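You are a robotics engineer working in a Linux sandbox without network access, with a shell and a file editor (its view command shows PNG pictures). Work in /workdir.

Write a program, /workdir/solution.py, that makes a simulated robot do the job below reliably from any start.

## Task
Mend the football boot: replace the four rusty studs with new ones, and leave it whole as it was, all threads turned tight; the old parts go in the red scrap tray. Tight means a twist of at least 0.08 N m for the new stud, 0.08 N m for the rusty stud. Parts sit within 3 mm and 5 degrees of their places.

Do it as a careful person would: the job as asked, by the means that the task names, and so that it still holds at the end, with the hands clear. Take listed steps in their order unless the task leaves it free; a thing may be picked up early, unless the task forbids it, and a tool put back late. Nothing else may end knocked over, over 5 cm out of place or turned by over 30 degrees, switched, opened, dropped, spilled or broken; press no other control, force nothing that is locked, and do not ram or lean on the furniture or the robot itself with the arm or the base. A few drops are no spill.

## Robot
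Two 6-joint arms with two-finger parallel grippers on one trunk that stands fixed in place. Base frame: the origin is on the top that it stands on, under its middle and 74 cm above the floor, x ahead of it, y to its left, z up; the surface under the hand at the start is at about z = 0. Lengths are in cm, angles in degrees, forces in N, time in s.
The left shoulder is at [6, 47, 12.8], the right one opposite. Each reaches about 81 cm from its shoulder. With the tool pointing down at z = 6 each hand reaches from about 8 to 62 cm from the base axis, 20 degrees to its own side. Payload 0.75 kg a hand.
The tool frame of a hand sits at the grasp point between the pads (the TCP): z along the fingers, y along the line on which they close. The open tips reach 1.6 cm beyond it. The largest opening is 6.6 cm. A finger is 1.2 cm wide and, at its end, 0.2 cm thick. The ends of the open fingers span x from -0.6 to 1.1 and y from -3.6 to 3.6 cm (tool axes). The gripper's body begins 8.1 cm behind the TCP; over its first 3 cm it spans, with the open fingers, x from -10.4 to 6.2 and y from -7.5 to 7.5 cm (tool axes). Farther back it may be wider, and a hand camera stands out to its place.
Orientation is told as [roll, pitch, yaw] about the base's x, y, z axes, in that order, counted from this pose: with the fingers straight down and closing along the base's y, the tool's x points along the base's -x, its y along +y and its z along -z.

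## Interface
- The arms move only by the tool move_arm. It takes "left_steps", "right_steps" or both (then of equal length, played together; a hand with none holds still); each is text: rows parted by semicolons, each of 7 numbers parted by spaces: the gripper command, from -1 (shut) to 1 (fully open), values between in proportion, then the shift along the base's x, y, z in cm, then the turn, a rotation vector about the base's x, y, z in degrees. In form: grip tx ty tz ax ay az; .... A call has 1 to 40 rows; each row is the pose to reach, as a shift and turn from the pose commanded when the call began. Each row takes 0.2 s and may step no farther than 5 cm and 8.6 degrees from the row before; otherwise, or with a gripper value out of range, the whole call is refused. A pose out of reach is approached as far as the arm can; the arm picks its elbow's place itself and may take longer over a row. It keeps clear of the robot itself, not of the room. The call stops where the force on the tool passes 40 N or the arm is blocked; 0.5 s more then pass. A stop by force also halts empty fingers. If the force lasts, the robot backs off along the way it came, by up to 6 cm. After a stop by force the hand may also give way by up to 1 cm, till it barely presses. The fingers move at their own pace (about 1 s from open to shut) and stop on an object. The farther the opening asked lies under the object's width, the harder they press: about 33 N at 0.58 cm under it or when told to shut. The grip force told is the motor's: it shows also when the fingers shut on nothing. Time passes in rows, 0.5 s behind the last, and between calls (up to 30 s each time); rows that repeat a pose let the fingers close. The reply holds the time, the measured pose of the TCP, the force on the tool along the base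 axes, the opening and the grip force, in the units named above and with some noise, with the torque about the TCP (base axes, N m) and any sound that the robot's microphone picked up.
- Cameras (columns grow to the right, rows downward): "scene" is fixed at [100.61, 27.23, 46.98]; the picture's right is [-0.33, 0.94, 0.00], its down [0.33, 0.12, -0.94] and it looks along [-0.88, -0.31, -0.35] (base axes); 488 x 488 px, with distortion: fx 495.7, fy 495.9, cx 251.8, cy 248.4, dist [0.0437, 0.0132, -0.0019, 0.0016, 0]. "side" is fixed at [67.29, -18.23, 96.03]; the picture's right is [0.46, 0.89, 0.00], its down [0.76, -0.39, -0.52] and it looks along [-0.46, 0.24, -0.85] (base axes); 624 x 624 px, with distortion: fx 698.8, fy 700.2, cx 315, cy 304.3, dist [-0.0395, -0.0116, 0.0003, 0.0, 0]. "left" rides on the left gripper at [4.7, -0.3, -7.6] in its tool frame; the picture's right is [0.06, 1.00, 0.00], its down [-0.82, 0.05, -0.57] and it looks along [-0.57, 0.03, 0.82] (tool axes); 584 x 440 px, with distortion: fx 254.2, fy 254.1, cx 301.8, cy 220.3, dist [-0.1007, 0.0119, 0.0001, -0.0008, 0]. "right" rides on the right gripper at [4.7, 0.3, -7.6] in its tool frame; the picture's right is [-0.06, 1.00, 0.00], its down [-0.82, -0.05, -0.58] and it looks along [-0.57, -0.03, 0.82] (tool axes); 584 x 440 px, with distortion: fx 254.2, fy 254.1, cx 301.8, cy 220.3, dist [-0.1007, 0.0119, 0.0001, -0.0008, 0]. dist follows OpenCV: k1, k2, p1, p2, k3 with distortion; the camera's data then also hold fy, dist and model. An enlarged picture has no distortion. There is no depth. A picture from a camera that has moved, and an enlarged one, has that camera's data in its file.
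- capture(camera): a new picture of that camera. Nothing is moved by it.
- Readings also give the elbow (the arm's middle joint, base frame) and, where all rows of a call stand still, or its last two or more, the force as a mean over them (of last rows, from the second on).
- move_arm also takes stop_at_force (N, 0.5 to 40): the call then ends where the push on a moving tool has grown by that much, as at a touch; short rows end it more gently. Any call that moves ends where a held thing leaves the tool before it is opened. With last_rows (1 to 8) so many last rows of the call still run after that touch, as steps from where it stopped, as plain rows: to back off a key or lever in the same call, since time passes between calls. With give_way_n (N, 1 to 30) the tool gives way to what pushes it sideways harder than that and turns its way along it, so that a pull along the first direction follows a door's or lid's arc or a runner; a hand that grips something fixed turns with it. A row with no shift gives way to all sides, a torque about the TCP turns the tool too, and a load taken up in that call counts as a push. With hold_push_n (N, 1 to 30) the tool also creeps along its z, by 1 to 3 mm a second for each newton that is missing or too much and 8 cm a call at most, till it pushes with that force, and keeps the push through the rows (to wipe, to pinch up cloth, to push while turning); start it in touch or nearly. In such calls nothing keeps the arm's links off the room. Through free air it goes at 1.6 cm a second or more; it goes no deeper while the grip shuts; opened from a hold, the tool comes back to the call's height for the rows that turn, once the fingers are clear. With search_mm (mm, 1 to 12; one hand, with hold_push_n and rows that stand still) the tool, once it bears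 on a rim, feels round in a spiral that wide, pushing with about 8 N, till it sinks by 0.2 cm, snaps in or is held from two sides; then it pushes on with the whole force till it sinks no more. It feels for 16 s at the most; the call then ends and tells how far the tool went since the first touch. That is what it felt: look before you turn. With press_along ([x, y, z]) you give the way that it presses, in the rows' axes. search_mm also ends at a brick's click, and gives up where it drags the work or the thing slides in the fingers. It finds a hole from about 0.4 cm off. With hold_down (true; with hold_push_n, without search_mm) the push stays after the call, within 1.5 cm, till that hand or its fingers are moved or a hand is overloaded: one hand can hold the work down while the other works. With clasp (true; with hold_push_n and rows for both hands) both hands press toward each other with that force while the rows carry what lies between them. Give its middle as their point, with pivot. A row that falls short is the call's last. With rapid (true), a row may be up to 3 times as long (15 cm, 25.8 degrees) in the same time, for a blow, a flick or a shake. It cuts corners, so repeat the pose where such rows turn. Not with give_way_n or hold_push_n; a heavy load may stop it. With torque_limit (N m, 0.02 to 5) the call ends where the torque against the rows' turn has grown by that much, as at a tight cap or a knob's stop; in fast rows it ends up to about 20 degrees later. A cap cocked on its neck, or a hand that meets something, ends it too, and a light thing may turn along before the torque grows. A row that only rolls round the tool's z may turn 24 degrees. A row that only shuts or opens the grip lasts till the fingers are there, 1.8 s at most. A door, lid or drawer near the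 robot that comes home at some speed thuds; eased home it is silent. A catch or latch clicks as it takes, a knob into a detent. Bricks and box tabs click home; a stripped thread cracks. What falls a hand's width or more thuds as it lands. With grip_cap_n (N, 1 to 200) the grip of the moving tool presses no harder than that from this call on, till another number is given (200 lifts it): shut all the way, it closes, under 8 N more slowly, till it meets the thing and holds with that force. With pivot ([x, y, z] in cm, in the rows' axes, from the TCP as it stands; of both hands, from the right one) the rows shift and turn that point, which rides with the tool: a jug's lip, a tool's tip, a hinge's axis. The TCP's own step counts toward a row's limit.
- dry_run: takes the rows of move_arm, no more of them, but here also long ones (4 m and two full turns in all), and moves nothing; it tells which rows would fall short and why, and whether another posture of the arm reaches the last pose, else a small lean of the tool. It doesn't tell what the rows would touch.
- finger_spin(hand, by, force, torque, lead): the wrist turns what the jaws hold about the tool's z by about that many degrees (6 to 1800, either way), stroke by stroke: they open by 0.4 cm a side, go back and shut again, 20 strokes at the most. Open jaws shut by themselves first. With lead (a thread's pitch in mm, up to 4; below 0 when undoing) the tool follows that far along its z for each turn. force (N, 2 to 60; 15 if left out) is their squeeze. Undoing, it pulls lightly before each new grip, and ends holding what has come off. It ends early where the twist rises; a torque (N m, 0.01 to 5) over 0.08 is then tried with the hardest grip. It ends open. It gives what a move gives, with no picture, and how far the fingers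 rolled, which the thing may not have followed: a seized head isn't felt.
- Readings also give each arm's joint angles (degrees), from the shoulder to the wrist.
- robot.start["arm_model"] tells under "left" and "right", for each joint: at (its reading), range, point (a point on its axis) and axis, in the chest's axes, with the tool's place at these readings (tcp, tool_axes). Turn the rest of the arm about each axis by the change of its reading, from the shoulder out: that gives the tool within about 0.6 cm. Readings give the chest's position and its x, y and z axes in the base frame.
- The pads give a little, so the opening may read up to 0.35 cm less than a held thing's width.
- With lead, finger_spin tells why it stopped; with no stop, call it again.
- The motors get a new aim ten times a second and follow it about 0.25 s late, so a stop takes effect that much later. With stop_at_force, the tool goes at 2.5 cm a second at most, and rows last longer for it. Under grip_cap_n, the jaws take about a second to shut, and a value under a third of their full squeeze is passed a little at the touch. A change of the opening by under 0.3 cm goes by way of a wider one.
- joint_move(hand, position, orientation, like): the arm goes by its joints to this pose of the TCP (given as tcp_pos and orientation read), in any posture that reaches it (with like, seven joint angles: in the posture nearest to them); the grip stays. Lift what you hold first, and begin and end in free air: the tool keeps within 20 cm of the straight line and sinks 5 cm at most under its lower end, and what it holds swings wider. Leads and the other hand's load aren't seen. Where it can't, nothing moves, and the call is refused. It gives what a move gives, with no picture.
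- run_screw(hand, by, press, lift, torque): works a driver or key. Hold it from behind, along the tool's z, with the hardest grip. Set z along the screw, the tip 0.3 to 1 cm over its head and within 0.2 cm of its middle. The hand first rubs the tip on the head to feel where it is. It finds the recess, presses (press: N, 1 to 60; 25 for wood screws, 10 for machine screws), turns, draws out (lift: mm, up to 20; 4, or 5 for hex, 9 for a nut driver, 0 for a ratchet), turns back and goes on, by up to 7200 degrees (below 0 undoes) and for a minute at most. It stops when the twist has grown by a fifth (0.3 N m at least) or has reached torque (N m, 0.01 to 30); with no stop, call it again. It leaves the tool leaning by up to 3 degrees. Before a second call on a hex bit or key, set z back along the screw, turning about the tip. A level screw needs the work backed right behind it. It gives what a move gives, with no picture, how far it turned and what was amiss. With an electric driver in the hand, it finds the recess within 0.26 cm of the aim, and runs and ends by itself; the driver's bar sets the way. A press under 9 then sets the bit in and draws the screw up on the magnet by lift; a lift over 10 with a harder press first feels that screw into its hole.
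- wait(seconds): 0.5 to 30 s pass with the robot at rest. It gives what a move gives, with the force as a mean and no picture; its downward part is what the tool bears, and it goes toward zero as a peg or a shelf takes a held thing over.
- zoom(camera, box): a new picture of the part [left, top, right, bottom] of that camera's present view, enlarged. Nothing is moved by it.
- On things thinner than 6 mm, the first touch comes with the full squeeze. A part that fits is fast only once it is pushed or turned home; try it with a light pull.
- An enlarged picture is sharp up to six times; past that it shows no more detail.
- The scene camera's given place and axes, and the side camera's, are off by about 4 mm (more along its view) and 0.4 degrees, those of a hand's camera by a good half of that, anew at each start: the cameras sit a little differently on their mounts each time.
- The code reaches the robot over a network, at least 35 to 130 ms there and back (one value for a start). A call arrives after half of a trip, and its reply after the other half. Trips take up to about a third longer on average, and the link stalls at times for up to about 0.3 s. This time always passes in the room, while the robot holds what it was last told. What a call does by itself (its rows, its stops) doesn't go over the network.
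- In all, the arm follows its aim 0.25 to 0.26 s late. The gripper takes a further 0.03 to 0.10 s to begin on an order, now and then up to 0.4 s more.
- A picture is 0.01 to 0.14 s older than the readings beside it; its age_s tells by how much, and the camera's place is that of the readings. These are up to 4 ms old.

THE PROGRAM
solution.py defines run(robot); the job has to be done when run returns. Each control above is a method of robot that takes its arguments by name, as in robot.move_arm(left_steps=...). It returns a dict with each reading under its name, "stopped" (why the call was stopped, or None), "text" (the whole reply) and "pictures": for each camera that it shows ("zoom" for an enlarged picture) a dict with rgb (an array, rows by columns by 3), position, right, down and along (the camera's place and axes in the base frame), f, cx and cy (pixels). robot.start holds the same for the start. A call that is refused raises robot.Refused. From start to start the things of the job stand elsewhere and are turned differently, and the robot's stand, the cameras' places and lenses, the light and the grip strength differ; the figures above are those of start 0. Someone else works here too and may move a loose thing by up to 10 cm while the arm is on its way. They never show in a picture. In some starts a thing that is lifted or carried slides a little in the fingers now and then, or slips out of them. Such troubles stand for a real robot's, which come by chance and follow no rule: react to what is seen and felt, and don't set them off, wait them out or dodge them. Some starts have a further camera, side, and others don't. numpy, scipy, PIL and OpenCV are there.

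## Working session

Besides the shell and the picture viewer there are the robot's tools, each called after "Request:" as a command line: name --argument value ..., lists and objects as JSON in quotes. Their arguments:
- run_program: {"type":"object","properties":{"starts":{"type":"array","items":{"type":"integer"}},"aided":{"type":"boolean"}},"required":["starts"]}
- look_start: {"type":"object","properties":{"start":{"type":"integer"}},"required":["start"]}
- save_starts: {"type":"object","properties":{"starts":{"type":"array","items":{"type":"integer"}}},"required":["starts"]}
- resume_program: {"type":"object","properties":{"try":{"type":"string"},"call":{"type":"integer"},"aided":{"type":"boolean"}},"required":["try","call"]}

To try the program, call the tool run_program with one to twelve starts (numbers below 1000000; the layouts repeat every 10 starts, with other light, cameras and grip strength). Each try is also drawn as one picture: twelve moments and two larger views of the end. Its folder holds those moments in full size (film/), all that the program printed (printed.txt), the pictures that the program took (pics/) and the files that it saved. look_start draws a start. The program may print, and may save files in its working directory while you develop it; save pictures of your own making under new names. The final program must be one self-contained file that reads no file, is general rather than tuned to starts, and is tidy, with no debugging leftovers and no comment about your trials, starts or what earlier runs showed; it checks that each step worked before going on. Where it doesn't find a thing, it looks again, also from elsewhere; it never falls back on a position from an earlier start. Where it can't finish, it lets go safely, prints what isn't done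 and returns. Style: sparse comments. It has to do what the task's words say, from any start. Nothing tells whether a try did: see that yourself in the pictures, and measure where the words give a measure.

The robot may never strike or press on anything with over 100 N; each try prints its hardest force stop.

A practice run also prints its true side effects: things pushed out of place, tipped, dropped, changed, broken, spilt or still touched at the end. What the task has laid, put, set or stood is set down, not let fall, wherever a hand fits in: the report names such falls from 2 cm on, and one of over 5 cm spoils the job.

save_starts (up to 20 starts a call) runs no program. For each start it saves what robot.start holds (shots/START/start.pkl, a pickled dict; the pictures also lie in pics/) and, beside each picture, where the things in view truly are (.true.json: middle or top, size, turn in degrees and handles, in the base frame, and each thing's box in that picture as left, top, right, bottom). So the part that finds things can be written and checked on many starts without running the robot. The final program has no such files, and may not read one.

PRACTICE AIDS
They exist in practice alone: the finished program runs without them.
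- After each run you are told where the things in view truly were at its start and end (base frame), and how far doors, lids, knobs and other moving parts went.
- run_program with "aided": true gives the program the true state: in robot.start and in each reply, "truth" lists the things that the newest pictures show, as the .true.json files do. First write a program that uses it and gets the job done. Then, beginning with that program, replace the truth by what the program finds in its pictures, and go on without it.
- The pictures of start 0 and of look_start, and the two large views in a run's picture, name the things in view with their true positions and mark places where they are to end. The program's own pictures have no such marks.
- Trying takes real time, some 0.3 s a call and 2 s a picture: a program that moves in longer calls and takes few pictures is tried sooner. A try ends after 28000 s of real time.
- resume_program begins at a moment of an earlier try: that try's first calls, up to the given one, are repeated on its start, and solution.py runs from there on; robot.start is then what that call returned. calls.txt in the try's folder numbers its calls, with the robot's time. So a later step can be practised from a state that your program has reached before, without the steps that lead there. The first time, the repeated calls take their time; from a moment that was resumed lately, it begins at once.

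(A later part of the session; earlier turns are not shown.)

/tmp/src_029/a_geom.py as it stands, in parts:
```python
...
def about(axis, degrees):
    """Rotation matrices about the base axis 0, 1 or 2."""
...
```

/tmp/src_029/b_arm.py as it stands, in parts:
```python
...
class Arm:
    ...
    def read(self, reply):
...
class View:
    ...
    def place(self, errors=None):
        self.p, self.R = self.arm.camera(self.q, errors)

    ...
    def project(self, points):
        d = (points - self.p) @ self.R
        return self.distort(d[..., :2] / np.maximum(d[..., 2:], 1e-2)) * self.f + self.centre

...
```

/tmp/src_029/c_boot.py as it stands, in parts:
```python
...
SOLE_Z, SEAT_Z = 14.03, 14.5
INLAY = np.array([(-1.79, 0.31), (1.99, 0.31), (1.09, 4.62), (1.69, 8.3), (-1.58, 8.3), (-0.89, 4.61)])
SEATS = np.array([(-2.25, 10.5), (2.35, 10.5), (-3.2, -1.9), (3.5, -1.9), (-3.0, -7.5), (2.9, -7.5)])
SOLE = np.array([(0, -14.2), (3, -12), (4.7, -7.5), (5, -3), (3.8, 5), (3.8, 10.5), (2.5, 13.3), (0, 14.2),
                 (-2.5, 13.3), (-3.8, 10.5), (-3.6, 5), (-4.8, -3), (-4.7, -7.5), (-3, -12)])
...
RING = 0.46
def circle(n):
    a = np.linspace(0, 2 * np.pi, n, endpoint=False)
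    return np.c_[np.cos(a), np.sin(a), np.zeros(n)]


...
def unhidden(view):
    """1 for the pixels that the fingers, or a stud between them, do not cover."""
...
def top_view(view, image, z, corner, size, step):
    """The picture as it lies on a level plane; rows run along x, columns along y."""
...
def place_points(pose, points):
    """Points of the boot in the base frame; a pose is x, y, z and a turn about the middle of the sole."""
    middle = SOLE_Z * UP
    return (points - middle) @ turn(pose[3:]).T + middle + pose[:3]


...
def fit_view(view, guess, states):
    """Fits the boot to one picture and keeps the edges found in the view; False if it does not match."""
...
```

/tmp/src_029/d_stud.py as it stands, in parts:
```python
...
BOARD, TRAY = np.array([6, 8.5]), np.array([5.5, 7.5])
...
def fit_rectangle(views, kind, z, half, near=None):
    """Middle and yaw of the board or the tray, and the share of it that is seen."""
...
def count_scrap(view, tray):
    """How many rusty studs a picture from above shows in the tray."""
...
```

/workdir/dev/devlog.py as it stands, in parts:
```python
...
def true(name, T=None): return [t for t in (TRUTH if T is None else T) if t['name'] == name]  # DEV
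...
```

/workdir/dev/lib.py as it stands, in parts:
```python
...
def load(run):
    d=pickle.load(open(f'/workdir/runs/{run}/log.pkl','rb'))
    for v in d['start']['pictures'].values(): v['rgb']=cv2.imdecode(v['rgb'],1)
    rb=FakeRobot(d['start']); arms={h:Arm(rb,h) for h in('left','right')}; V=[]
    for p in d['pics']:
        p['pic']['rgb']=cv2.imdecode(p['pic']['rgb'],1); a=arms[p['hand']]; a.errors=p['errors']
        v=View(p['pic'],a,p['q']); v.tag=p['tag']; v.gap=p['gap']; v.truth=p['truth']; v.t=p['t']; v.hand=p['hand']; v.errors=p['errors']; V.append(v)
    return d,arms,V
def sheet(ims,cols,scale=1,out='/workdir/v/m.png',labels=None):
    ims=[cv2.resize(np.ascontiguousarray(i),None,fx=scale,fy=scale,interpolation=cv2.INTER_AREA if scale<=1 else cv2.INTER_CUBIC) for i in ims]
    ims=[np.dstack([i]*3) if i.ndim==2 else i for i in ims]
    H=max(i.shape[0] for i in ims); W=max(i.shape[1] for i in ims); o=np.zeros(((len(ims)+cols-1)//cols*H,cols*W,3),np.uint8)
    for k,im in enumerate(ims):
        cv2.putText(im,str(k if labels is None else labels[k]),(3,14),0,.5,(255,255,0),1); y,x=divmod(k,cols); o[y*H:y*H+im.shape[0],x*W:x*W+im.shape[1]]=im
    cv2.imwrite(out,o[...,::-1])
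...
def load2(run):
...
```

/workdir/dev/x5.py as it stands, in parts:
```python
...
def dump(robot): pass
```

```bash
cd /workdir && cat dev/t16.py dev/t19.py dev/t15.py dev/lib.py dev/devlog.py dev/state.py dev/sum.sh; W=170 dev/sum.sh runs/029_start52 | grep -n "DROP\|TROUBLE\|STEP" | awk '{print}' | head -70
```

```text
exec(open('dev/lib.py').read())
d,arms,V=load(sys.argv[1])
for i,v in enumerate(V):
    if v.tag in sys.argv[2].split(',') : print(i,v.tag,v.hand[0],round(v.t),end=' | ')
exec(open('dev/lib.py').read())
d,arms,V=load(sys.argv[1]); idx=[int(a) for a in sys.argv[2].split(',')]
sheet([V[i].rgb for i in idx],int(sys.argv[4]) if len(sys.argv)>4 else 3,float(sys.argv[3]) if len(sys.argv)>3 else .7,labels=['%d %s %.0f'%(i,V[i].tag,V[i].t) for i in idx])
exec(open('dev/lib.py').read())
d,arms,V=load(sys.argv[1])
ims=[]; labels=[]
for v in V:
    if v.tag in sys.argv[2].split(','):
        ims.append(v.rgb); labels.append('%s %.0f %s'%(v.tag,v.t,v.hand[0]))
a,b=(int(sys.argv[3]),int(sys.argv[4])) if len(sys.argv)>3 else (0,99)
print(len(ims)); sheet(ims[a:b],int(sys.argv[6]) if len(sys.argv)>6 else 3,float(sys.argv[5]) if len(sys.argv)>5 else .8,labels=labels[a:b])
import glob,sys,os
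for f in sorted(glob.glob('/workdir/src/[a-y]_*.py')):
    exec(compile(open(f).read(),f,'exec'))
    if f.endswith('a_geom.py'): exec(open('/workdir/dev/devlog.py').read())
class FakeRobot:
    class Refused(Exception): pass
    def __init__(s,start): s.start=start
def load(run):
    d=pickle.load(open(f'/workdir/runs/{run}/log.pkl','rb'))
    for v in d['start']['pictures'].values(): v['rgb']=cv2.imdecode(v['rgb'],1)
    rb=FakeRobot(d['start']); arms={h:Arm(rb,h) for h in('left','right')}; V=[]
    for p in d['pics']:
        p['pic']['rgb']=cv2.imdecode(p['pic']['rgb'],1); a=arms[p['hand']]; a.errors=p['errors']
        v=View(p['pic'],a,p['q']); v.tag=p['tag']; v.gap=p['gap']; v.truth=p['truth']; v.t=p['t']; v.hand=p['hand']; v.errors=p['errors']; V.append(v)
    return d,arms,V
def sheet(ims,cols,scale=1,out='/workdir/v/m.png',labels=None):
    ims=[cv2.resize(np.ascontiguousarray(i),None,fx=scale,fy=scale,interpolation=cv2.INTER_AREA if scale<=1 else cv2.INTER_CUBIC) for i in ims]
    ims=[np.dstack([i]*3) if i.ndim==2 else i for i in ims]
    H=max(i.shape[0] for i in ims); W=max(i.shape[1] for i in ims); o=np.zeros(((len(ims)+cols-1)//cols*H,cols*W,3),np.uint8)
    for k,im in enumerate(ims):
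        cv2.putText(im,str(k if labels is None else labels[k]),(3,14),0,.5,(255,255,0),1); y,x=divmod(k,cols); o[y*H:y*H+im.shape[0],x*W:x*W+im.shape[1]]=im
    cv2.imwrite(out,o[...,::-1])
def calib(arms,V):
    st=['rusty','new','rusty','rusty','new','rusty']; out={}
    for h in arms:
        ok=[]
        for v in [v for v in V if v.tag=='cal' and v.hand==h]:
            v.place(); g=spot_boot(v,range(-12,13,4))
            if g is not None and fit_view(v,g,st): ok.append(v)
        if ok:
            out[h]=calibrate(arms[h],ok)[0]; w=np.median([v.white for v in ok],0); arms[h].white=w.astype(np.float32)
    for v in V: v.place()
    return out
def show_fit(v,s):
    w,size,sh=appearance(v,s.kind,s.centre,s.axis); e=(v.evidence[...,0]*v.evidence[...,1]*200).astype(np.uint8); im=np.dstack([e]*3)//2+v.rgb//2
    for u,g in zip(v.project(w),sh): cv2.circle(im,tuple(np.int32(u)),1,(255,0,0) if g>.5 else (0,90,255),-1)
    return im
def load2(run):
    d,arms,V=load(run); key='/workdir/v/cache_'+run+'.pkl'
    if not os.path.exists(key):
        for h in arms:
            cal=[v for v in V if v.tag=='cal' and v.hand==h]; W=[]
            arms[h].errors=[v.errors for v in V if v.hand==h][-1]
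            for v in cal[:4]:
                v.place(); g=spot_boot(v,range(-12,13,4))
                if g is not None and fit_view(v,g,['rusty','new','rusty','rusty','new','rusty']): W.append(v.white)
            arms[h].white=np.median(W,0).astype(np.float32)
        pickle.dump({h:arms[h].white for h in arms},open(key,'wb'))
    for h,w in pickle.load(open(key,'rb')).items(): arms[h].white=w; arms[h].errors=[v.errors for v in V if v.hand==h][-1]
    return d,arms,V


import pickle  # DEV
np.set_printoptions(precision=2, suppress=True, linewidth=200)  # DEV
LOG, TRUTH, PICS, TAG = [], [], [], ['']  # DEV
def keep(arm, picture, q): PICS.append(dict(tag=TAG[0], hand=arm.hand, q=q, gap=arm.gap, errors=arm.errors.copy(), t=arm.reply['time_s'], truth=list(TRUTH), pic={**picture, 'rgb': cv2.imencode('.png', picture['rgb'])[1]}))  # DEV
def dump(robot): pickle.dump(dict(log=LOG, pics=PICS, start={**robot.start, 'pictures': {k: {**v, 'rgb': cv2.imencode('.png', v['rgb'])[1]} for k, v in robot.start['pictures'].items()}}), open('log.pkl', 'wb'))  # DEV
def true(name, T=None): return [t for t in (TRUTH if T is None else T) if t['name'] == name]  # DEV
def nearest(kind, P): return min([(round(float(np.linalg.norm(np.array(t['centre']) - P)), 2), t['centre'], t['tilt'], t['yaw']) for t in true(kind + ' stud')], default=None)  # DEV
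DEVFILE = open('dev.txt', 'w') if 'FakeRobot' not in globals() and 'glob' not in globals() else None  # DEV
def note(*a): print(*a, file=DEVFILE, flush=True)  # DEV
exec(open('/workdir/dev/lib.py').read())
import time
def restore(run,t):
    d=pickle.load(open(f'/workdir/runs/{run}/log.pkl','rb'))
    for v in d['start']['pictures'].values(): v['rgb']=cv2.imdecode(v['rgb'],1)
    J=Job(FakeRobot(d['start'])); e=min((e for e in d['log'] if e[0]=='state'),key=lambda e:abs(e[1]-t))
    _,_,J.boot,J.board,J.tray,J.states,studs,arms=e[:8]; H={a.hand:a for a in J.arms}
    for a,(err,q,w) in zip(J.arms,arms): a.q=q; a.correct(err); a.white=w; a.gap=a.gap_asked=3.2
    for k,c,ax,p,by in studs: s=Stud(k,c,ax); s.promise=p; s.seen_by=H.get(by); J.studs.append(s)
    return J
#!/bin/bash
# summary of dev logs
for d in "$@"; do echo "== $d"; grep -E 'DROP|TROUBLE|BUMP|by hub|calibrated|  pick|  insert|lowered|  count|review|set down.*tilt 90' $d/dev.txt | sed -E 's/calibrated (left|right) ([0-9]+) \[[^]]*\]/cal \1 \2/; s/np.float64//g; s/array//g' | cut -c1-${W:-170}; done
9:DROP right Load(kind='rusty', pitch=np.int64(-15)) [ 28.7 -20.7   4.6] 577.5
10:TROUBLE the stud has slipped out of the fingers
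11:TROUBLE no loose rusty stud is to be seen
15:DROP left Load(kind='new', pitch=np.int64(0)) [30.1  9.7 20.3] 705.7
16:TROUBLE test drop
21:TROUBLE the socket is not to be seen
22:DROP left Load(kind='new', pitch=np.int64(0)) [44.3 20.6 11.8] 833.7
23:TROUBLE test drop
28:TROUBLE the socket is not to be seen
29:DROP left Load(kind='new', pitch=np.int64(0)) [48.1 31.9  4.5] 945.9
30:TROUBLE the stud has slipped out of the fingers
35:TROUBLE the socket is not to be seen
40:DROP left Load(kind='new', pitch=np.int64(0)) [30.4  9.4 20. ] 1174.9
41:TROUBLE test drop
43:TROUBLE the fingers missed the collar
50:TROUBLE no loose new stud is to be seen
51:TROUBLE no loose new stud is to be seen
52:TROUBLE no loose new stud is to be seen
53:TROUBLE no loose new stud is to be seen
54:TROUBLE no loose new stud is to be seen
55:TROUBLE no loose new stud is to be seen
56:TROUBLE no loose new stud is to be seen
```

```bash
cd /workdir && python3 dev/t16.py 029_start52 seat,insert,survey | cut -c1-3000; echo; python3 dev/t16.py 029_start53 seat,insert | cut -c1-3000; W=120 dev/sum.sh runs/029_start53 | grep "DROP\|TROUBLE\|BUMP" | head -30
```

```text
12 survey r 37 | 13 survey r 40 | 14 survey r 42 | 15 survey r 44 | 16 survey r 46 | 17 survey r 49 | 18 survey r 51 | 31 survey l 90 | 32 survey l 93 | 33 survey l 95 | 34 survey l 97 | 35 survey l 100 | 36 survey l 102 | 37 survey l 105 | 38 seat l 108 | 39 seat l 113 | 45 seat r 260 | 46 seat r 265 | 48 seat r 354 | 49 seat r 359 | 51 seat r 446 | 52 seat r 450 | 61 survey r 595 | 62 survey r 598 | 63 survey r 601 | 64 survey r 603 | 65 survey r 606 | 66 survey r 608 | 67 survey r 610 | 68 survey l 616 | 69 survey l 618 | 70 survey l 620 | 71 survey l 623 | 72 survey l 626 | 73 survey l 628 | 74 survey l 631 | 89 insert l 705 | 93 survey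 l 727 | 94 survey l 730 | 95 survey l 732 | 96 survey l 734 | 97 survey l 737 | 98 survey l 740 | 99 survey l 742 | 103 survey r 760 | 104 survey r 762 | 105 survey r 766 | 106 survey r 768 | 107 survey r 770 | 108 survey r 773 | 109 survey r 775 | 111 insert l 798 | 112 seat l 800 | 113 seat l 805 | 114 insert l 810 | 115 seat l 813 | 116 seat l 818 | 117 insert l 822 | 118 seat l 825 | 119 seat l 830 | 120 survey l 842 | 121 survey l 844 | 122 survey l 848 | 123 survey l 850 | 124 survey l 852 | 125 survey l 854 | 126 survey l 857 | 130 survey r 872 | 131 survey r 874 | 132 survey r 877 | 133 survey r 880 | 134 survey r 882 | 135 survey r 884 | 136 survey r 887 | 138 insert l 908 | 139 seat l 911 | 140 seat l 916 | 141 insert l 921 | 142 seat l 923 | 143 seat l 928 | 144 insert l 933 | 145 seat l 936 | 146 seat l 940 | 147 survey l 955 | 148 survey l 958 | 149 survey l 960 | 150 survey l 963 | 151 survey l 965 | 152 survey l 967 | 153 survey l 969 | 157 survey r 983 | 158 survey r 986 | 159 survey r 989 | 160 survey r 991 | 161 survey r 994 | 162 survey r 997 | 163 survey r 1000 | 165 insert l 1021 | 166 seat l 1024 | 167 seat l 1029 | 168 insert l 1034 | 169 seat l 1036 | 170 seat l 1041 | 171 insert l 1046 | 172 seat l 1049 | 173 seat l 1053 | 180 survey l 1092 | 181 survey l 1094 | 182 survey l 1096 | 183 survey l 1098 | 184 survey l 1101 | 185 survey l 1104 | 186 survey l 1106 | 187 survey r 1112 | 188 survey r 1115 | 189 survey r 1117 | 190 survey r 1120 | 191 survey r 1122 | 192 survey r 1124 | 193 survey r 1126 | 195 insert l 1149 | 196 seat l 1152 | 197 seat l 1156 | 198 insert l 1161 | 199 seat l 1164 | 200 seat l 1169 | 201 insert l 1174 | 202 survey l 1182 | 203 survey l 1185 | 204 survey l 1187 | 205 survey l 1190 | 206 survey l 1192 | 207 survey l 1195 |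 208 survey l 1197 | 209 survey r 1202 | 210 survey r 1205 | 211 survey r 1207 | 212 survey r 1209 | 213 survey r 1212 | 214 survey r 1215 | 215 survey r 1217 | 220 survey l 1248 | 221 survey l 1251 | 222 survey l 1254 | 223 survey l 1256 | 224 survey l 1258 | 225 survey l 1261 | 226 survey l 1264 | 227 survey r 1268 | 228 survey r 1270 | 229 survey r 1273 | 230 survey r 1276 | 231 survey r 1278 | 232 survey r 1280 | 233 survey r 1282 | 235 insert l 1309 | 236 seat l 1324 | 237 seat l 1328 | 238 survey l 1420 | 239 survey l 1422 | 240 survey l 14

38 seat l 105 | 39 seat l 110 | 61 seat r 349 | 62 seat r 354 | 64 seat r 447 | 65 seat r 450 | 67 seat r 539 | 68 seat r 542 | 98 insert r 772 | 99 seat r 789 | 100 seat r 793 | 102 insert l 884 | 103 seat r 900 | 104 seat r 904 | 124 insert l 1078 | 125 seat l 1096 | 126 seat l 1101 | 
DROP right Load(kind='rusty', pitch=np.int64(0)) [15.9 -0.3  2.2] 238.9
TROUBLE test drop
DROP right Load(kind='rusty', pitch=np.int64(0)) [ 40.7 -24.   12.5] 279.5
TROUBLE test drop
DROP right Load(kind='rusty', pitch=0) [ 28.3 -22.6   4.9] 626.9
TROUBLE the stud has slipped out of the fingers
DROP left Load(kind='new', pitch=np.int64(0)) [39.2 40.8  3.2] 700.7
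TROUBLE test drop
       BUMP 705.2 [  8.6   13.9  109.49  -0.01  59.5    1.69] [42.95 41.42  4.13] stopped (left hand): the held thing le
TROUBLE the left arm stopped (left hand): the held thing left the tool; the commanded pose is now the measured one
DROP left Load(kind='new', pitch=np.int64(-25)) [35.5 -0.5 20.7] 997.4
TROUBLE test drop
TROUBLE no loose new stud is to be seen
TROUBLE no loose new stud is to be seen
TROUBLE no loose new stud is to be seen
TROUBLE no loose new stud is to be seen
TROUBLE no loose new stud is to be seen
TROUBLE a new stud lies where the fingers cannot take it
TROUBLE no loose new stud is to be seen
```

```bash
cd /workdir && python3 dev/t19.py 029_start52 111,112,113,195,196,197,235,236,237 0.85 3
```

```text
(no output)
```

View /workdir/v/m.png

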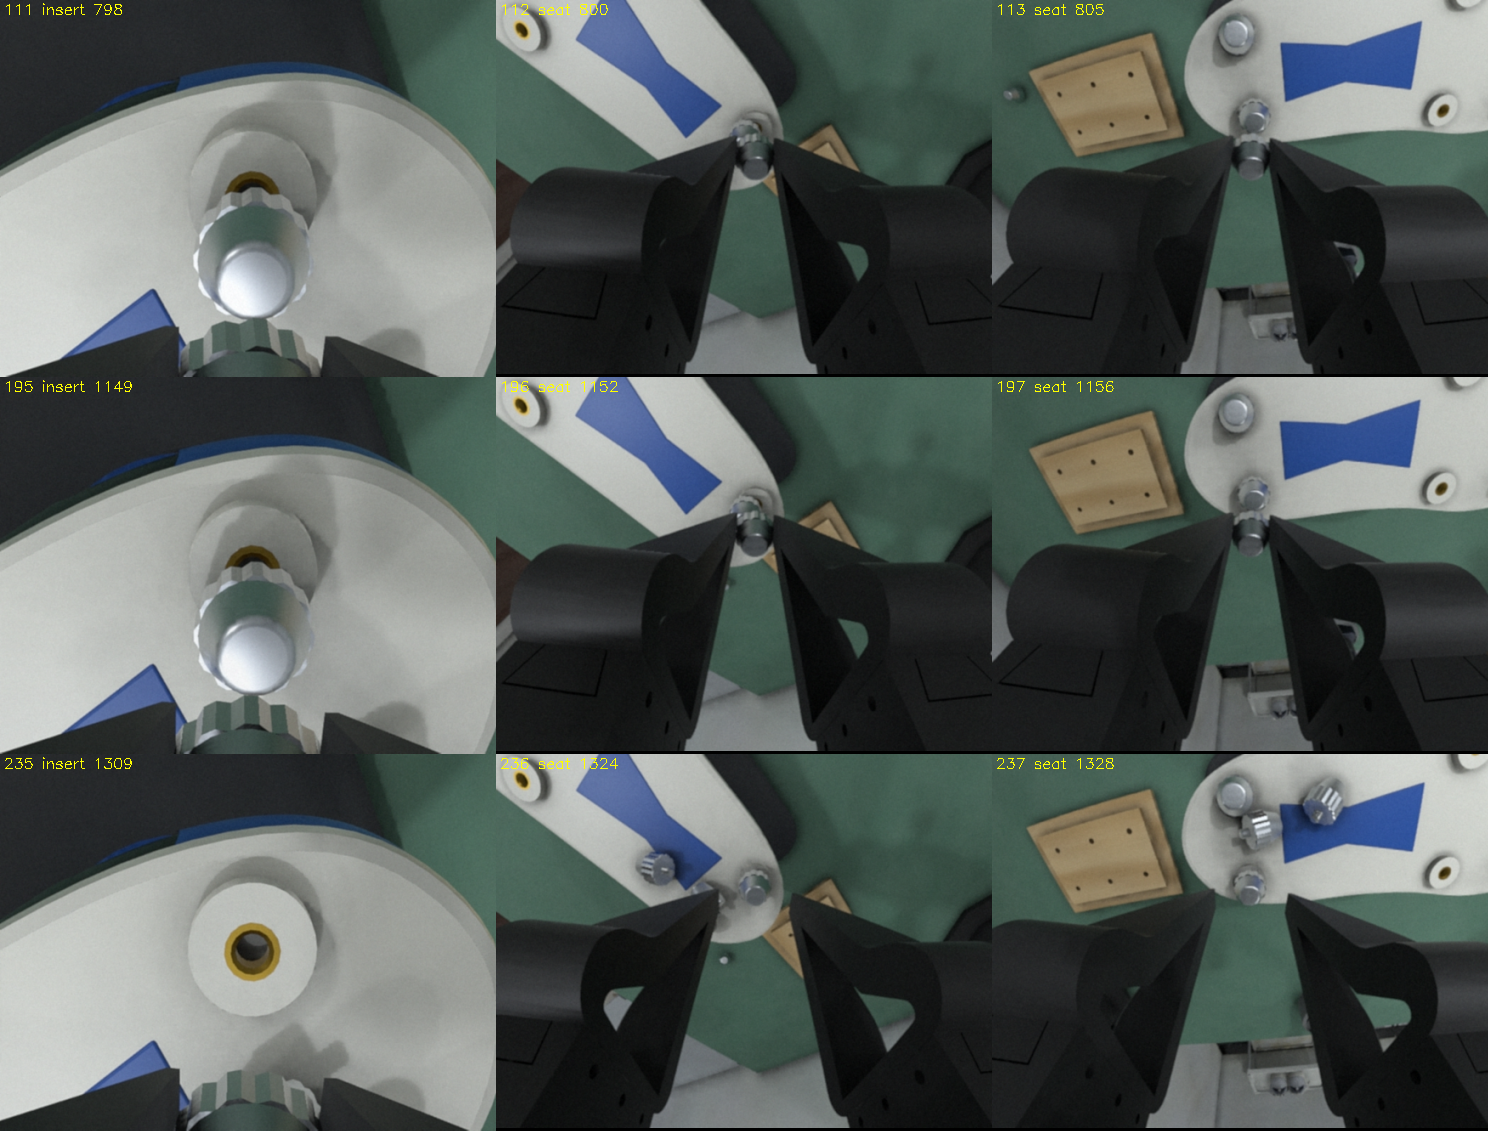

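```bash
cd /workdir && for d in runs/0{1,2}[0-8]_start*; do [ -f $d/dev.txt ] && grep -B3 -H "slipped\|held thing le" $d/dev.txt | cut -c1-190 | sed 's/runs\///; s/\/dev.txt//'; done | grep -v "^--" | head -70
```

```text
025_start24-     hold 2 right gap 1.62 [ 0.01  0.06 -0.5 ] trim 0.40 [10.7, 16.5, 7.3] 342.7
025_start24-     hold 2 right gap 1.6 [0.01 0.1  0.3 ] trim 0.40 [-6.0, -8.4, 0.2] 361.6
025_start24-     pull False 1.09 0.0 [0.7, 1.6, -1.7] 365.4
025_start24:TROUBLE the stud has slipped out of the fingers
025_start24-     hold 5 right gap 0.0 [-0.01 -0.03  0.4 ] trim 0.60 [0.1, -0.3, 1.3] 615.9
025_start24-  seat 5 right 2 [37.26  3.41  0.34  1.11  0.61  0.68] rusty [([37.0, 4.3, 7.3], -90.0)]
025_start24-     hold 5 right gap 1.5 [-0.06  0.08 -0.12] trim 0.60 [0.6, 1.4, 0.9] 635.9
025_start24:       BUMP 637.1 [ 49.12  47.39  23.61   7.72 108.51 165.04] [40.15 -3.99 17.95] stopped (right hand): the held thing left the tool; the commanded pose is now the m
025_start24:TROUBLE the right arm stopped (right hand): the held thing left the tool; the commanded pose is now the measured one
025_start24-     hold 5 right gap 1.62 [-0.01  0.05 -0.48] trim 0.40 [14.2, 14.5, 7.6] 674.5
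025_start24-     hold 5 right gap 1.55 [0.   0.06 0.34] trim 0.40 [7.8, 10.9, 8.3] 688.9
025_start24-     pull False 0.56 0.0 [7.2, 7.1, 0.8] 692.0
025_start24:TROUBLE the stud has slipped out of the fingers
025_start27-  tray [ 32.9  -30.15 -22.5 ] 0.56 [ 31.7  -32.85 -22.5 ] [([32.1, -33.2, 1.2], -112.0)]
025_start27-  stock [30.8 27.9 -1.5] [ 31.7 -32.7 -22.5] [('new', array([34.7, 42.5]), np.float64(1.4)), ('new', array([42.45, 36.07]), np.float64(1.4)), ('new', array([45.06,  
025_start27-  tray [ 32.9 -30.  -18.5] 0.56 [ 31.7 -32.7 -22.5] [([32.1, -33.2, 1.2], -112.0)]
025_start27:       BUMP 1187.2 [  51.18   17.5    64.38  -18.84   91.88 -110.79] [ 39.77 -15.14  25.12] stopped (right hand): the held thing left the tool; the commanded pose is
025_start27:TROUBLE the right arm stopped (right hand): the held thing left the tool; the commanded pose is now the measured one
```

```bash
cd /workdir && for s in 57 58 55; do echo == $s; grep -E "DROP|TROUBLE|BUMP|lowered|  insert" runs/029_start$s/dev.txt | cut -c1-175; done | head -80
```

```text
== 57
DROP right Load(kind='rusty', pitch=np.int64(0)) [16.2 -0.4  2.2] 244.1
TROUBLE test drop
DROP right Load(kind='rusty', pitch=0) [ 32.6 -31.6   5.3] 381.1
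TROUBLE the stud has slipped out of the fingers
TROUBLE no loose rusty stud is to be seen
DROP right Load(kind='rusty', pitch=0) [ 33.7 -28.8   4.1] 607.9
TROUBLE the stud has slipped out of the fingers
TROUBLE no loose rusty stud is to be seen
  insert 0 left pitch 0 cost 0.1 elbow 68 shift [0.1 0.  0. ] 0.91 [31.48 -0.32 -0.03  0.19 -0.61  0.21] stud off (array([ 0.05, -0.  , -0.02]), 0)
     lowered 0 0 [-0.04 -0.01 -0.  ] 1.64 16.7
DROP left Load(kind='new', pitch=np.int64(-5)) [34.2 42.1  4.9] 836.9
TROUBLE test drop
DROP left Load(kind='new', pitch=np.int64(5)) [45.   9.1  3.8] 883.7
TROUBLE test drop
  insert 2 left pitch 5 cost 0.7 elbow 37 shift [-0.02  0.03  0.  ] 0.90 [31.52 -0.31  0.   -0.13 -0.32  0.13] stud off (array([ 0.13, -0.06,  0.2 ]), 1)
     lowered 0 0 [-0.04  0.05  0.11] 1.64 11.1
  insert 3 left pitch 15 cost 1.0 elbow 47 shift [-0.05 -0.02  0.  ] 0.92 [31.51 -0.32 -0.05  0.53  0.49  0.35] stud off (array([ 0.03, -0.07,  0.16]), 1)
     lowered 0 0 [-0.03  0.05  0.21] 1.64 18.1
TROUBLE a new stud lies where the fingers cannot take it
  insert 5 left pitch 25 cost 2.0 elbow 54 shift [-0.02 -0.03  0.  ] 0.90 [31.51 -0.31 -0.06  0.67 -0.61  0.12] stud off (array([-0.15, -0.03,  0.19]), 1)
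     lowered 0 0 [-0.01 -0.02  0.3 ] 1.64 13.9
== 58
DROP left Load(kind='new', pitch=np.int64(-5)) [44.5 25.6 10.2] 634.8
TROUBLE test drop
  insert 2 left pitch -5 cost 0.3 elbow 57 shift [ 0.   -0.02  0.  ] 0.78 [32.32 -0.66 -0.02  0.1  -0.05 -0.08] stud off (array([ 0.06, -0.03,  0.18]), 10)
     lowered 0 0 [-0.01  0.02  0.17] 1.62 14.7
  insert 3 left pitch 55 cost 4.5 elbow 68 shift [-0.12 -0.02  0.  ] 0.94 [32.34 -0.68 -0.06  0.36  0.4   0.09] stud off (array([-0.17, -0.06,  0.18]), 1)
     lowered 0 0 [0.1  0.07 0.26] 1.62 8.9
  insert 0 left pitch 60 cost 4.8 elbow 76 shift [-0.12 -0.05  0.  ] 0.92 [32.31 -0.65 -0.06  0.32  0.32 -0.23] stud off (array([-0.13, -0.01,  0.29]), 11)
     lowered 0 0 [-0.05 -0.02  0.23] 1.62 8.9
DROP left Load(kind='new', pitch=np.int64(60)) [29.   9.3 16.3] 968.9
  insert 5 left pitch 45 cost 4.9 elbow 61 shift [-0.12 -0.03  0.  ] 0.87 [32.32 -0.67  0.02  0.32 -0.2   0.43] stud off (array([-0.08, -0.01,  0.22]), 0)
     lowered 0 0 [-0.02  0.03  0.18] 1.62 13.4
DROP left Load(kind='new', pitch=np.int64(45)) [34.3 -7.8 16.5] 1132.4
== 55
DROP left Load(kind='rusty', pitch=0) [24.   5.1 17.8] 186.2
TROUBLE test drop
TROUBLE no clear way for the right arm
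TROUBLE no clear way for the right arm
TROUBLE no clear way for the right arm
TROUBLE no clear way for the right arm
TROUBLE no clear way for the right arm
TROUBLE no clear way for the right arm
TROUBLE no clear way for the right arm
TROUBLE no clear way for the right arm
TROUBLE no clear way for the right arm
TROUBLE no clear way for the right arm
TROUBLE no clear way for the right arm
DROP right Load(kind='rusty', pitch=np.int64(5)) [ 35.3 -27.7   4.6] 367.7
TROUBLE the stud has slipped out of the fingers
  insert 0 left pitch 0 cost 0.1 elbow 69 shift [0.1 0.  0. ] 0.92 [31.37 -0.07 -0.02 -0.14 -0.    0.03] stud off (array([0.1 , 0.  , 0.11]), 1)
     lowered 0 0 [-0.   -0.07  0.12] 1.62 18.4
  insert 2 left pitch 5 cost 0.5 elbow 37 shift [-0.02  0.    0.  ] 0.92 [31.37 -0.1  -0.04 -0.55 -0.38 -0.11] stud off (array([-0.01,  0.02,  0.14]), 1)
     lowered 0 0 [ 0.05 -0.03  0.18] 1.62 11.1
  insert 3 left pitch 15 cost 1.0 elbow 49 shift [-0.05  0.    0.  ] 0.91 [31.37 -0.06 -0.05  0.29  0.09  0.02] stud off (array([-0.  , -0.02,  0.21]), 1)
     lowered 0 0 [-0.   -0.02  0.19] 1.62 15.9
  insert 5 left pitch 40 cost 3.5 elbow 74 shift [-0.02 -0.05  0.  ] 0.94 [31.36 -0.07 -0.06  0.49  0.28 -0.07] stud off (array([-0.18,  0.03,  0.19]), 2)
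       BUMP 1020.6 [ 54.39  31.17  65.15  29.11  52.85 134.63] [34.2  -6.86 16.71] stopped (left hand): the force on the tool passed its limit at 40 N (the readings are from
     lowered 0 0 [ 0.   -0.04  0.49] 1.63 -1.1
     lowered 0.28 0 [ 0.   -0.17  0.42] 1.62 10.2
DROP left Load(kind='new', pitch=np.int64(40)) [34.4 -6.7 16.6] 1033.6
```

```bash
cd /workdir && cat dev/ed.py && cat > dev/t26.py <<'EOF'
exec(open('dev/lib.py').read())
def disc(radius):
    return cv2.getStructuringElement(cv2.MORPH_ELLIPSE, (2 * int(radius) + 1,) * 2)

def plain_sole(view, states):
    """1 for the pixels in which only the even white or blue of the sole is to be expected."""
    def pixels(points):
        return np.int32(view.project(place_points(view.boot, points)).clip(-2e4, 2e4))
    mask = np.zeros((view.height, view.width), np.uint8)
    cv2.fillPoly(mask, [pixels(np.c_[SOLE, np.full(len(SOLE), SOLE_Z)])], 1)
    cv2.polylines(mask, [pixels(np.c_[INLAY, np.full(len(INLAY), SOLE_Z)])], True, 0)
    for seat, state in zip(SEATS, states):
        rings = [(RING, 0)] if state == 'empty' else [(1, -0.4), (0.86, 0.8), (0.55, 1.7)]
        cv2.fillConvexPoly(mask, cv2.convexHull(pixels(np.vstack([np.r_[seat, SEAT_Z + h] + r * circle(12) for r, h in rings]))), 0)
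    return cv2.erode(mask, disc(3)) * unhidden(view)

def maps(view, states):
    shade = np.log(cv2.GaussianBlur(view.rgb.astype(np.float32), (0, 0), 0.8) / view.white + 0.15).astype(np.float32)
    edges = cv2.morphologyEx(shade, cv2.MORPH_GRADIENT, disc(1)).max(-1)
    return edges, plain_sole(view, states)
def state_at(d,t):
    es=[e for e in d['log'] if e[0]=='state' and e[1]<=t]
    return es[-1][2],es[-1][5]
if __name__=='__main__':
    ims=[];lab=[]
    for spec in sys.argv[1:]:
        run,idx=spec.split(':'); d,arms,V=load2(run)
        for i in map(int,idx.split(',')):
            v=V[i]; boot,st=state_at(d,v.t); v.place(v.errors)
            ok=fit_view(v,boot,st); e,m=maps(v,st)
            im=np.clip(e/0.3*255,0,255).astype(np.uint8); im=np.dstack([im,(im*(0.4+0.6*m)).astype(np.uint8),(im*m+40*m).clip(0,255).astype(np.uint8)])
            ims+=[v.rgb,im]; lab+=['%d %s'%(i,ok),'']
    sheet(ims,4,0.75,labels=lab)
EOF
python3 dev/t26.py 029_start52:113,236,237,38 029_start53:125,126,99,61
```

```text
def sub(f,a,b,n=1):
    s=open(f).read(); assert s.count(a)>=1,(f,a); assert n==0 or s.count(a)==n,(f,a,s.count(a)); open(f,'w').write(s.replace(a,b))
def between(f,a,b,new):
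    s=open(f).read(); i=s.index(a); j=s.index(b,i+1) if b else len(s); open(f,'w').write(s[:i]+new+s[j:])
A,B,C,D,E,F,G=['/workdir/src/'+x+'.py' for x in ('a_geom','b_arm','c_boot','d_stud','e_bench','f_hands','g_job')]
```

View /workdir/v/m.png

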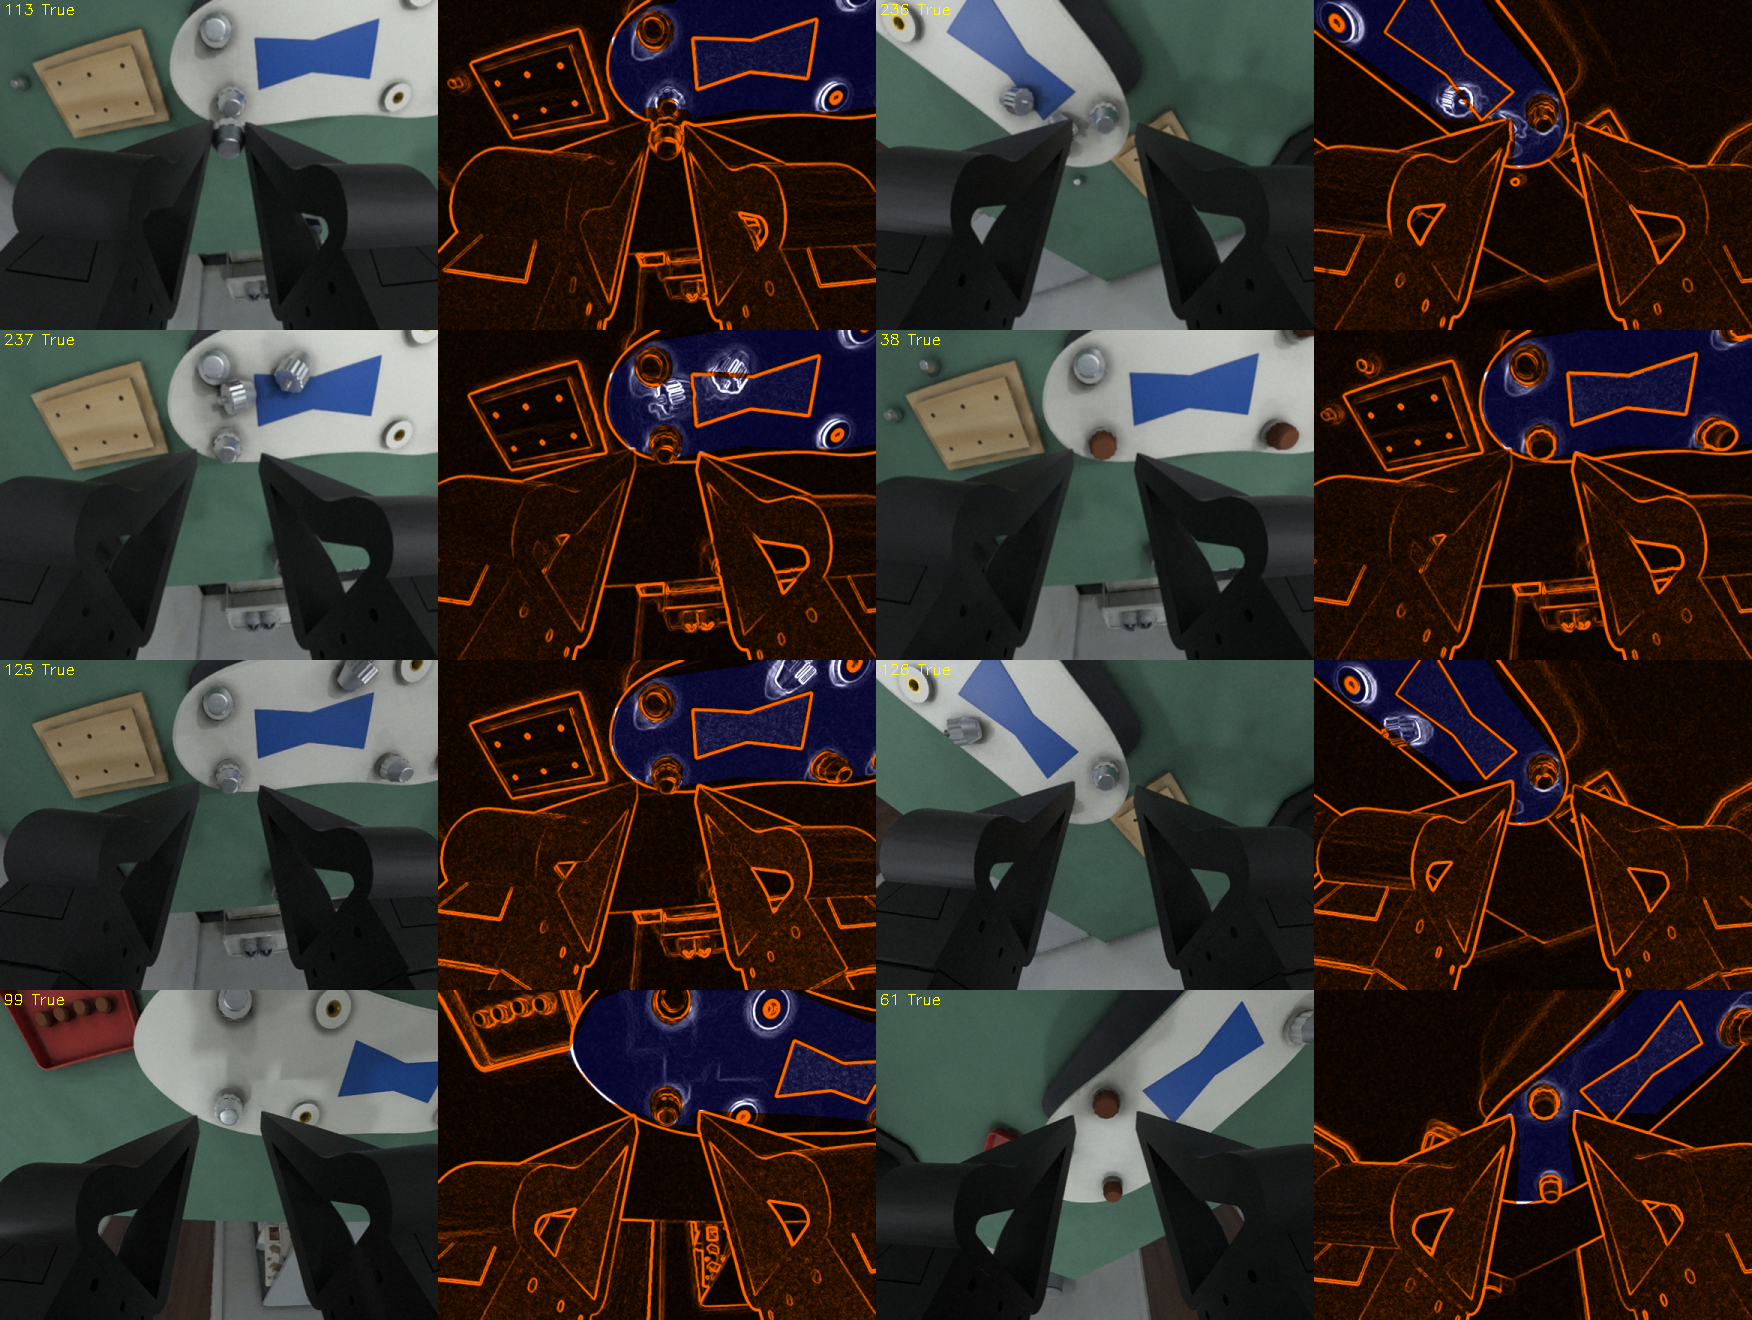

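```bash
cd /workdir && cat dev/t22.py; grep -n -B3 -m2 "no clear way" runs/029_start55/dev.txt | cut -c1-260; grep -n "count" runs/029_start5*/dev.txt | cut -c1-140 | awk -F: '!s[$1 substr($3,1,10)]++' 
```

```text
exec(open('dev/lib.py').read())
C=[]
for run in sorted(glob.glob('runs/02[4-9]_start*')+glob.glob('runs/03*_start*')):
    if not os.path.exists(run+'/log.pkl'): continue
    d,arms,V=load2(run[5:]); vs=[v for v in V if v.tag=='count' and v.R[2,2]<-0.6 and true('red scrap tray',v.truth)][:2]
    for v in vs:
        t=true('red scrap tray',v.truth)[0]; v.tray=np.r_[t['centre'][:2],t['yaw']+90]; v.run=run[5:]; v.n=sum(np.hypot(*(np.array(s['centre'][:2])-v.tray[:2]))<7 and s['centre'][2]<3 for s in true('rusty stud',v.truth)); v.arm.robot=None; v.arm.reply=None; v.arm.lens=None; C.append(v)
pickle.dump(C,open('v/count.pkl','wb'))
ims=[top_view(v,v.rgb.astype(np.float32),1.5,v.tray[:2]-10,(20,20),0.1).astype(np.uint8) for v in C]
sheet(ims,6,1,labels=[v.run[9:]+' %d %d'%(v.n,count_scrap(v,v.tray)) for v in C])
24-  count 0 [('scrap', array([], dtype=float64), np.float64(140.03000000000003))]
25-  stock [40.4  29.85 -4.5 ] [ 34.85 -29.1   -6.  ] [('new', array([37.12, -4.3 ]), 0.77), ('new', array([18.06, 34.12]), np.float64(1.4)), ('new', array([49.  , 26.67]), np.float64(1.3)), ('new', array([36.38, 42.09]), np.float64(1.2)), ('new', array([43.05
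26-       by hub right [  12.  -10.   75.   -0.  115. -147.] [ 80.  60.  25.  11. 104. -46.] False True
27:TROUBLE no clear way for the right arm
28-STEP scrap [] 218.1
29-       by hub right [  12.  -10.   75.   -0.  115. -147.] [ 80.  60.  25.  11. 104. -34.] False True
30:TROUBLE no clear way for the right arm
runs/029_start51/dev.txt:30:  count 0 [('scrap', array([], dtype=float64), np.float64(140.01000000000002))]
runs/029_start51/dev.txt:124:  count 3 [('scrap', array([1.  , 1.5 , 1.42]), np.float64(140.01000000000002))]
runs/029_start52/dev.txt:77:  count 4 [('scrap', array([2.25, 2.31, 2.26, 2.28]), np.float64(139.99000000000004))]
runs/029_start53/dev.txt:39:  count 0 [('scrap', array([], dtype=float64), np.float64(139.99000000000004))]
runs/029_start53/dev.txt:83:  count 4 [('scrap', array([1.88, 1.91, 1.83, 1.82]), np.float64(139.99000000000004))]
runs/029_start55/dev.txt:24:  count 0 [('scrap', array([], dtype=float64), np.float64(140.03000000000003))]
runs/029_start55/dev.txt:81:  count 2 [('scrap', array([1.11, 1.53]), np.float64(140.03000000000003))]
runs/029_start55/dev.txt:212:  count 4 [('scrap', array([2.23, 2.4 , 2.63, 2.37]), np.float64(140.01000000000002))]
runs/029_start57/dev.txt:53:  count 0 [('scrap', array([], dtype=float64), np.float64(139.97000000000003))]
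runs/029_start57/dev.txt:59:  count 2 [('scrap', array([2.29, 2.35]), np.float64(139.97000000000003))]
runs/029_start57/dev.txt:92:  count 4 [('scrap', array([2.37, 2.3 , 2.28, 2.5 ]), np.float64(139.97000000000003))]
runs/029_start58/dev.txt:178:  count 4 [('scrap', array([1.84, 1.66, 1.6 , 1.6 ]), np.float64(140.03000000000003))]
```

```bash
cd /workdir && cat > dev/t27.py <<'EOF'
exec(open('dev/lib.py').read())
C=[]
for run in sorted(glob.glob('runs/02[5-9]_start*')+glob.glob('runs/03*_start*')):
    if not os.path.exists(run+'/log.pkl'): continue
    try: d,arms,V=load2(run[5:])
    except Exception as e: print(run,e); continue
    vs=[v for v in V if v.tag in('count','tray') and v.R[2,2]<-0.6 and true('red scrap tray',v.truth) and v.dist.any()]
    seen=set()
    for v in vs:
        t=true('red scrap tray',v.truth)[0]; guess=np.r_[t['centre'][:2],t['yaw']+90]; v.place(v.errors)
        v.studs=[(s['centre'],s['tilt']) for s in true('rusty stud',v.truth) if (np.abs((np.array(s['centre'][:2])-guess[:2])@about(2,guess[2])[:2,:2])<TRAY).all() and s['centre'][2]<3]
        key=(len(v.studs),v.gap<2.2)
        if key in seen: continue
        v.tray,share=fit_rectangle([v],'tray',2,TRAY,guess)
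        if share<0.75: continue
        seen.add(key); v.off=v.tray[:2]-guess[:2]
        v.run=run[5:]; C.append(v)
    for a in arms.values(): a.robot=a.reply=a.lens=None
pickle.dump(C,open('v/count.pkl','wb')); print(len(C))
EOF
time python3 dev/t27.py; cat > dev/t28.py <<'EOF'
exec(open('dev/lib.py').read())
C=pickle.load(open('v/count.pkl','rb'))
C=[v for v in C if len(v.studs)==4 or any(t>5 for _,t in v.studs)]
ims=[top_view(v,v.rgb.astype(np.float32),1.5,v.tray[:2]-9,(18,18),0.1).astype(np.uint8) for v in C]
sheet(ims,9,1,labels=[v.run[9:]+' %d %d'%(len(v.studs),count_scrap(v,v.tray)) for v in C])
EOF
python3 dev/t28.py
```

```text
runs/028_start50 list index out of range
119
real	0m42.501s
user	0m38.451s
sys	0m1.939s
```

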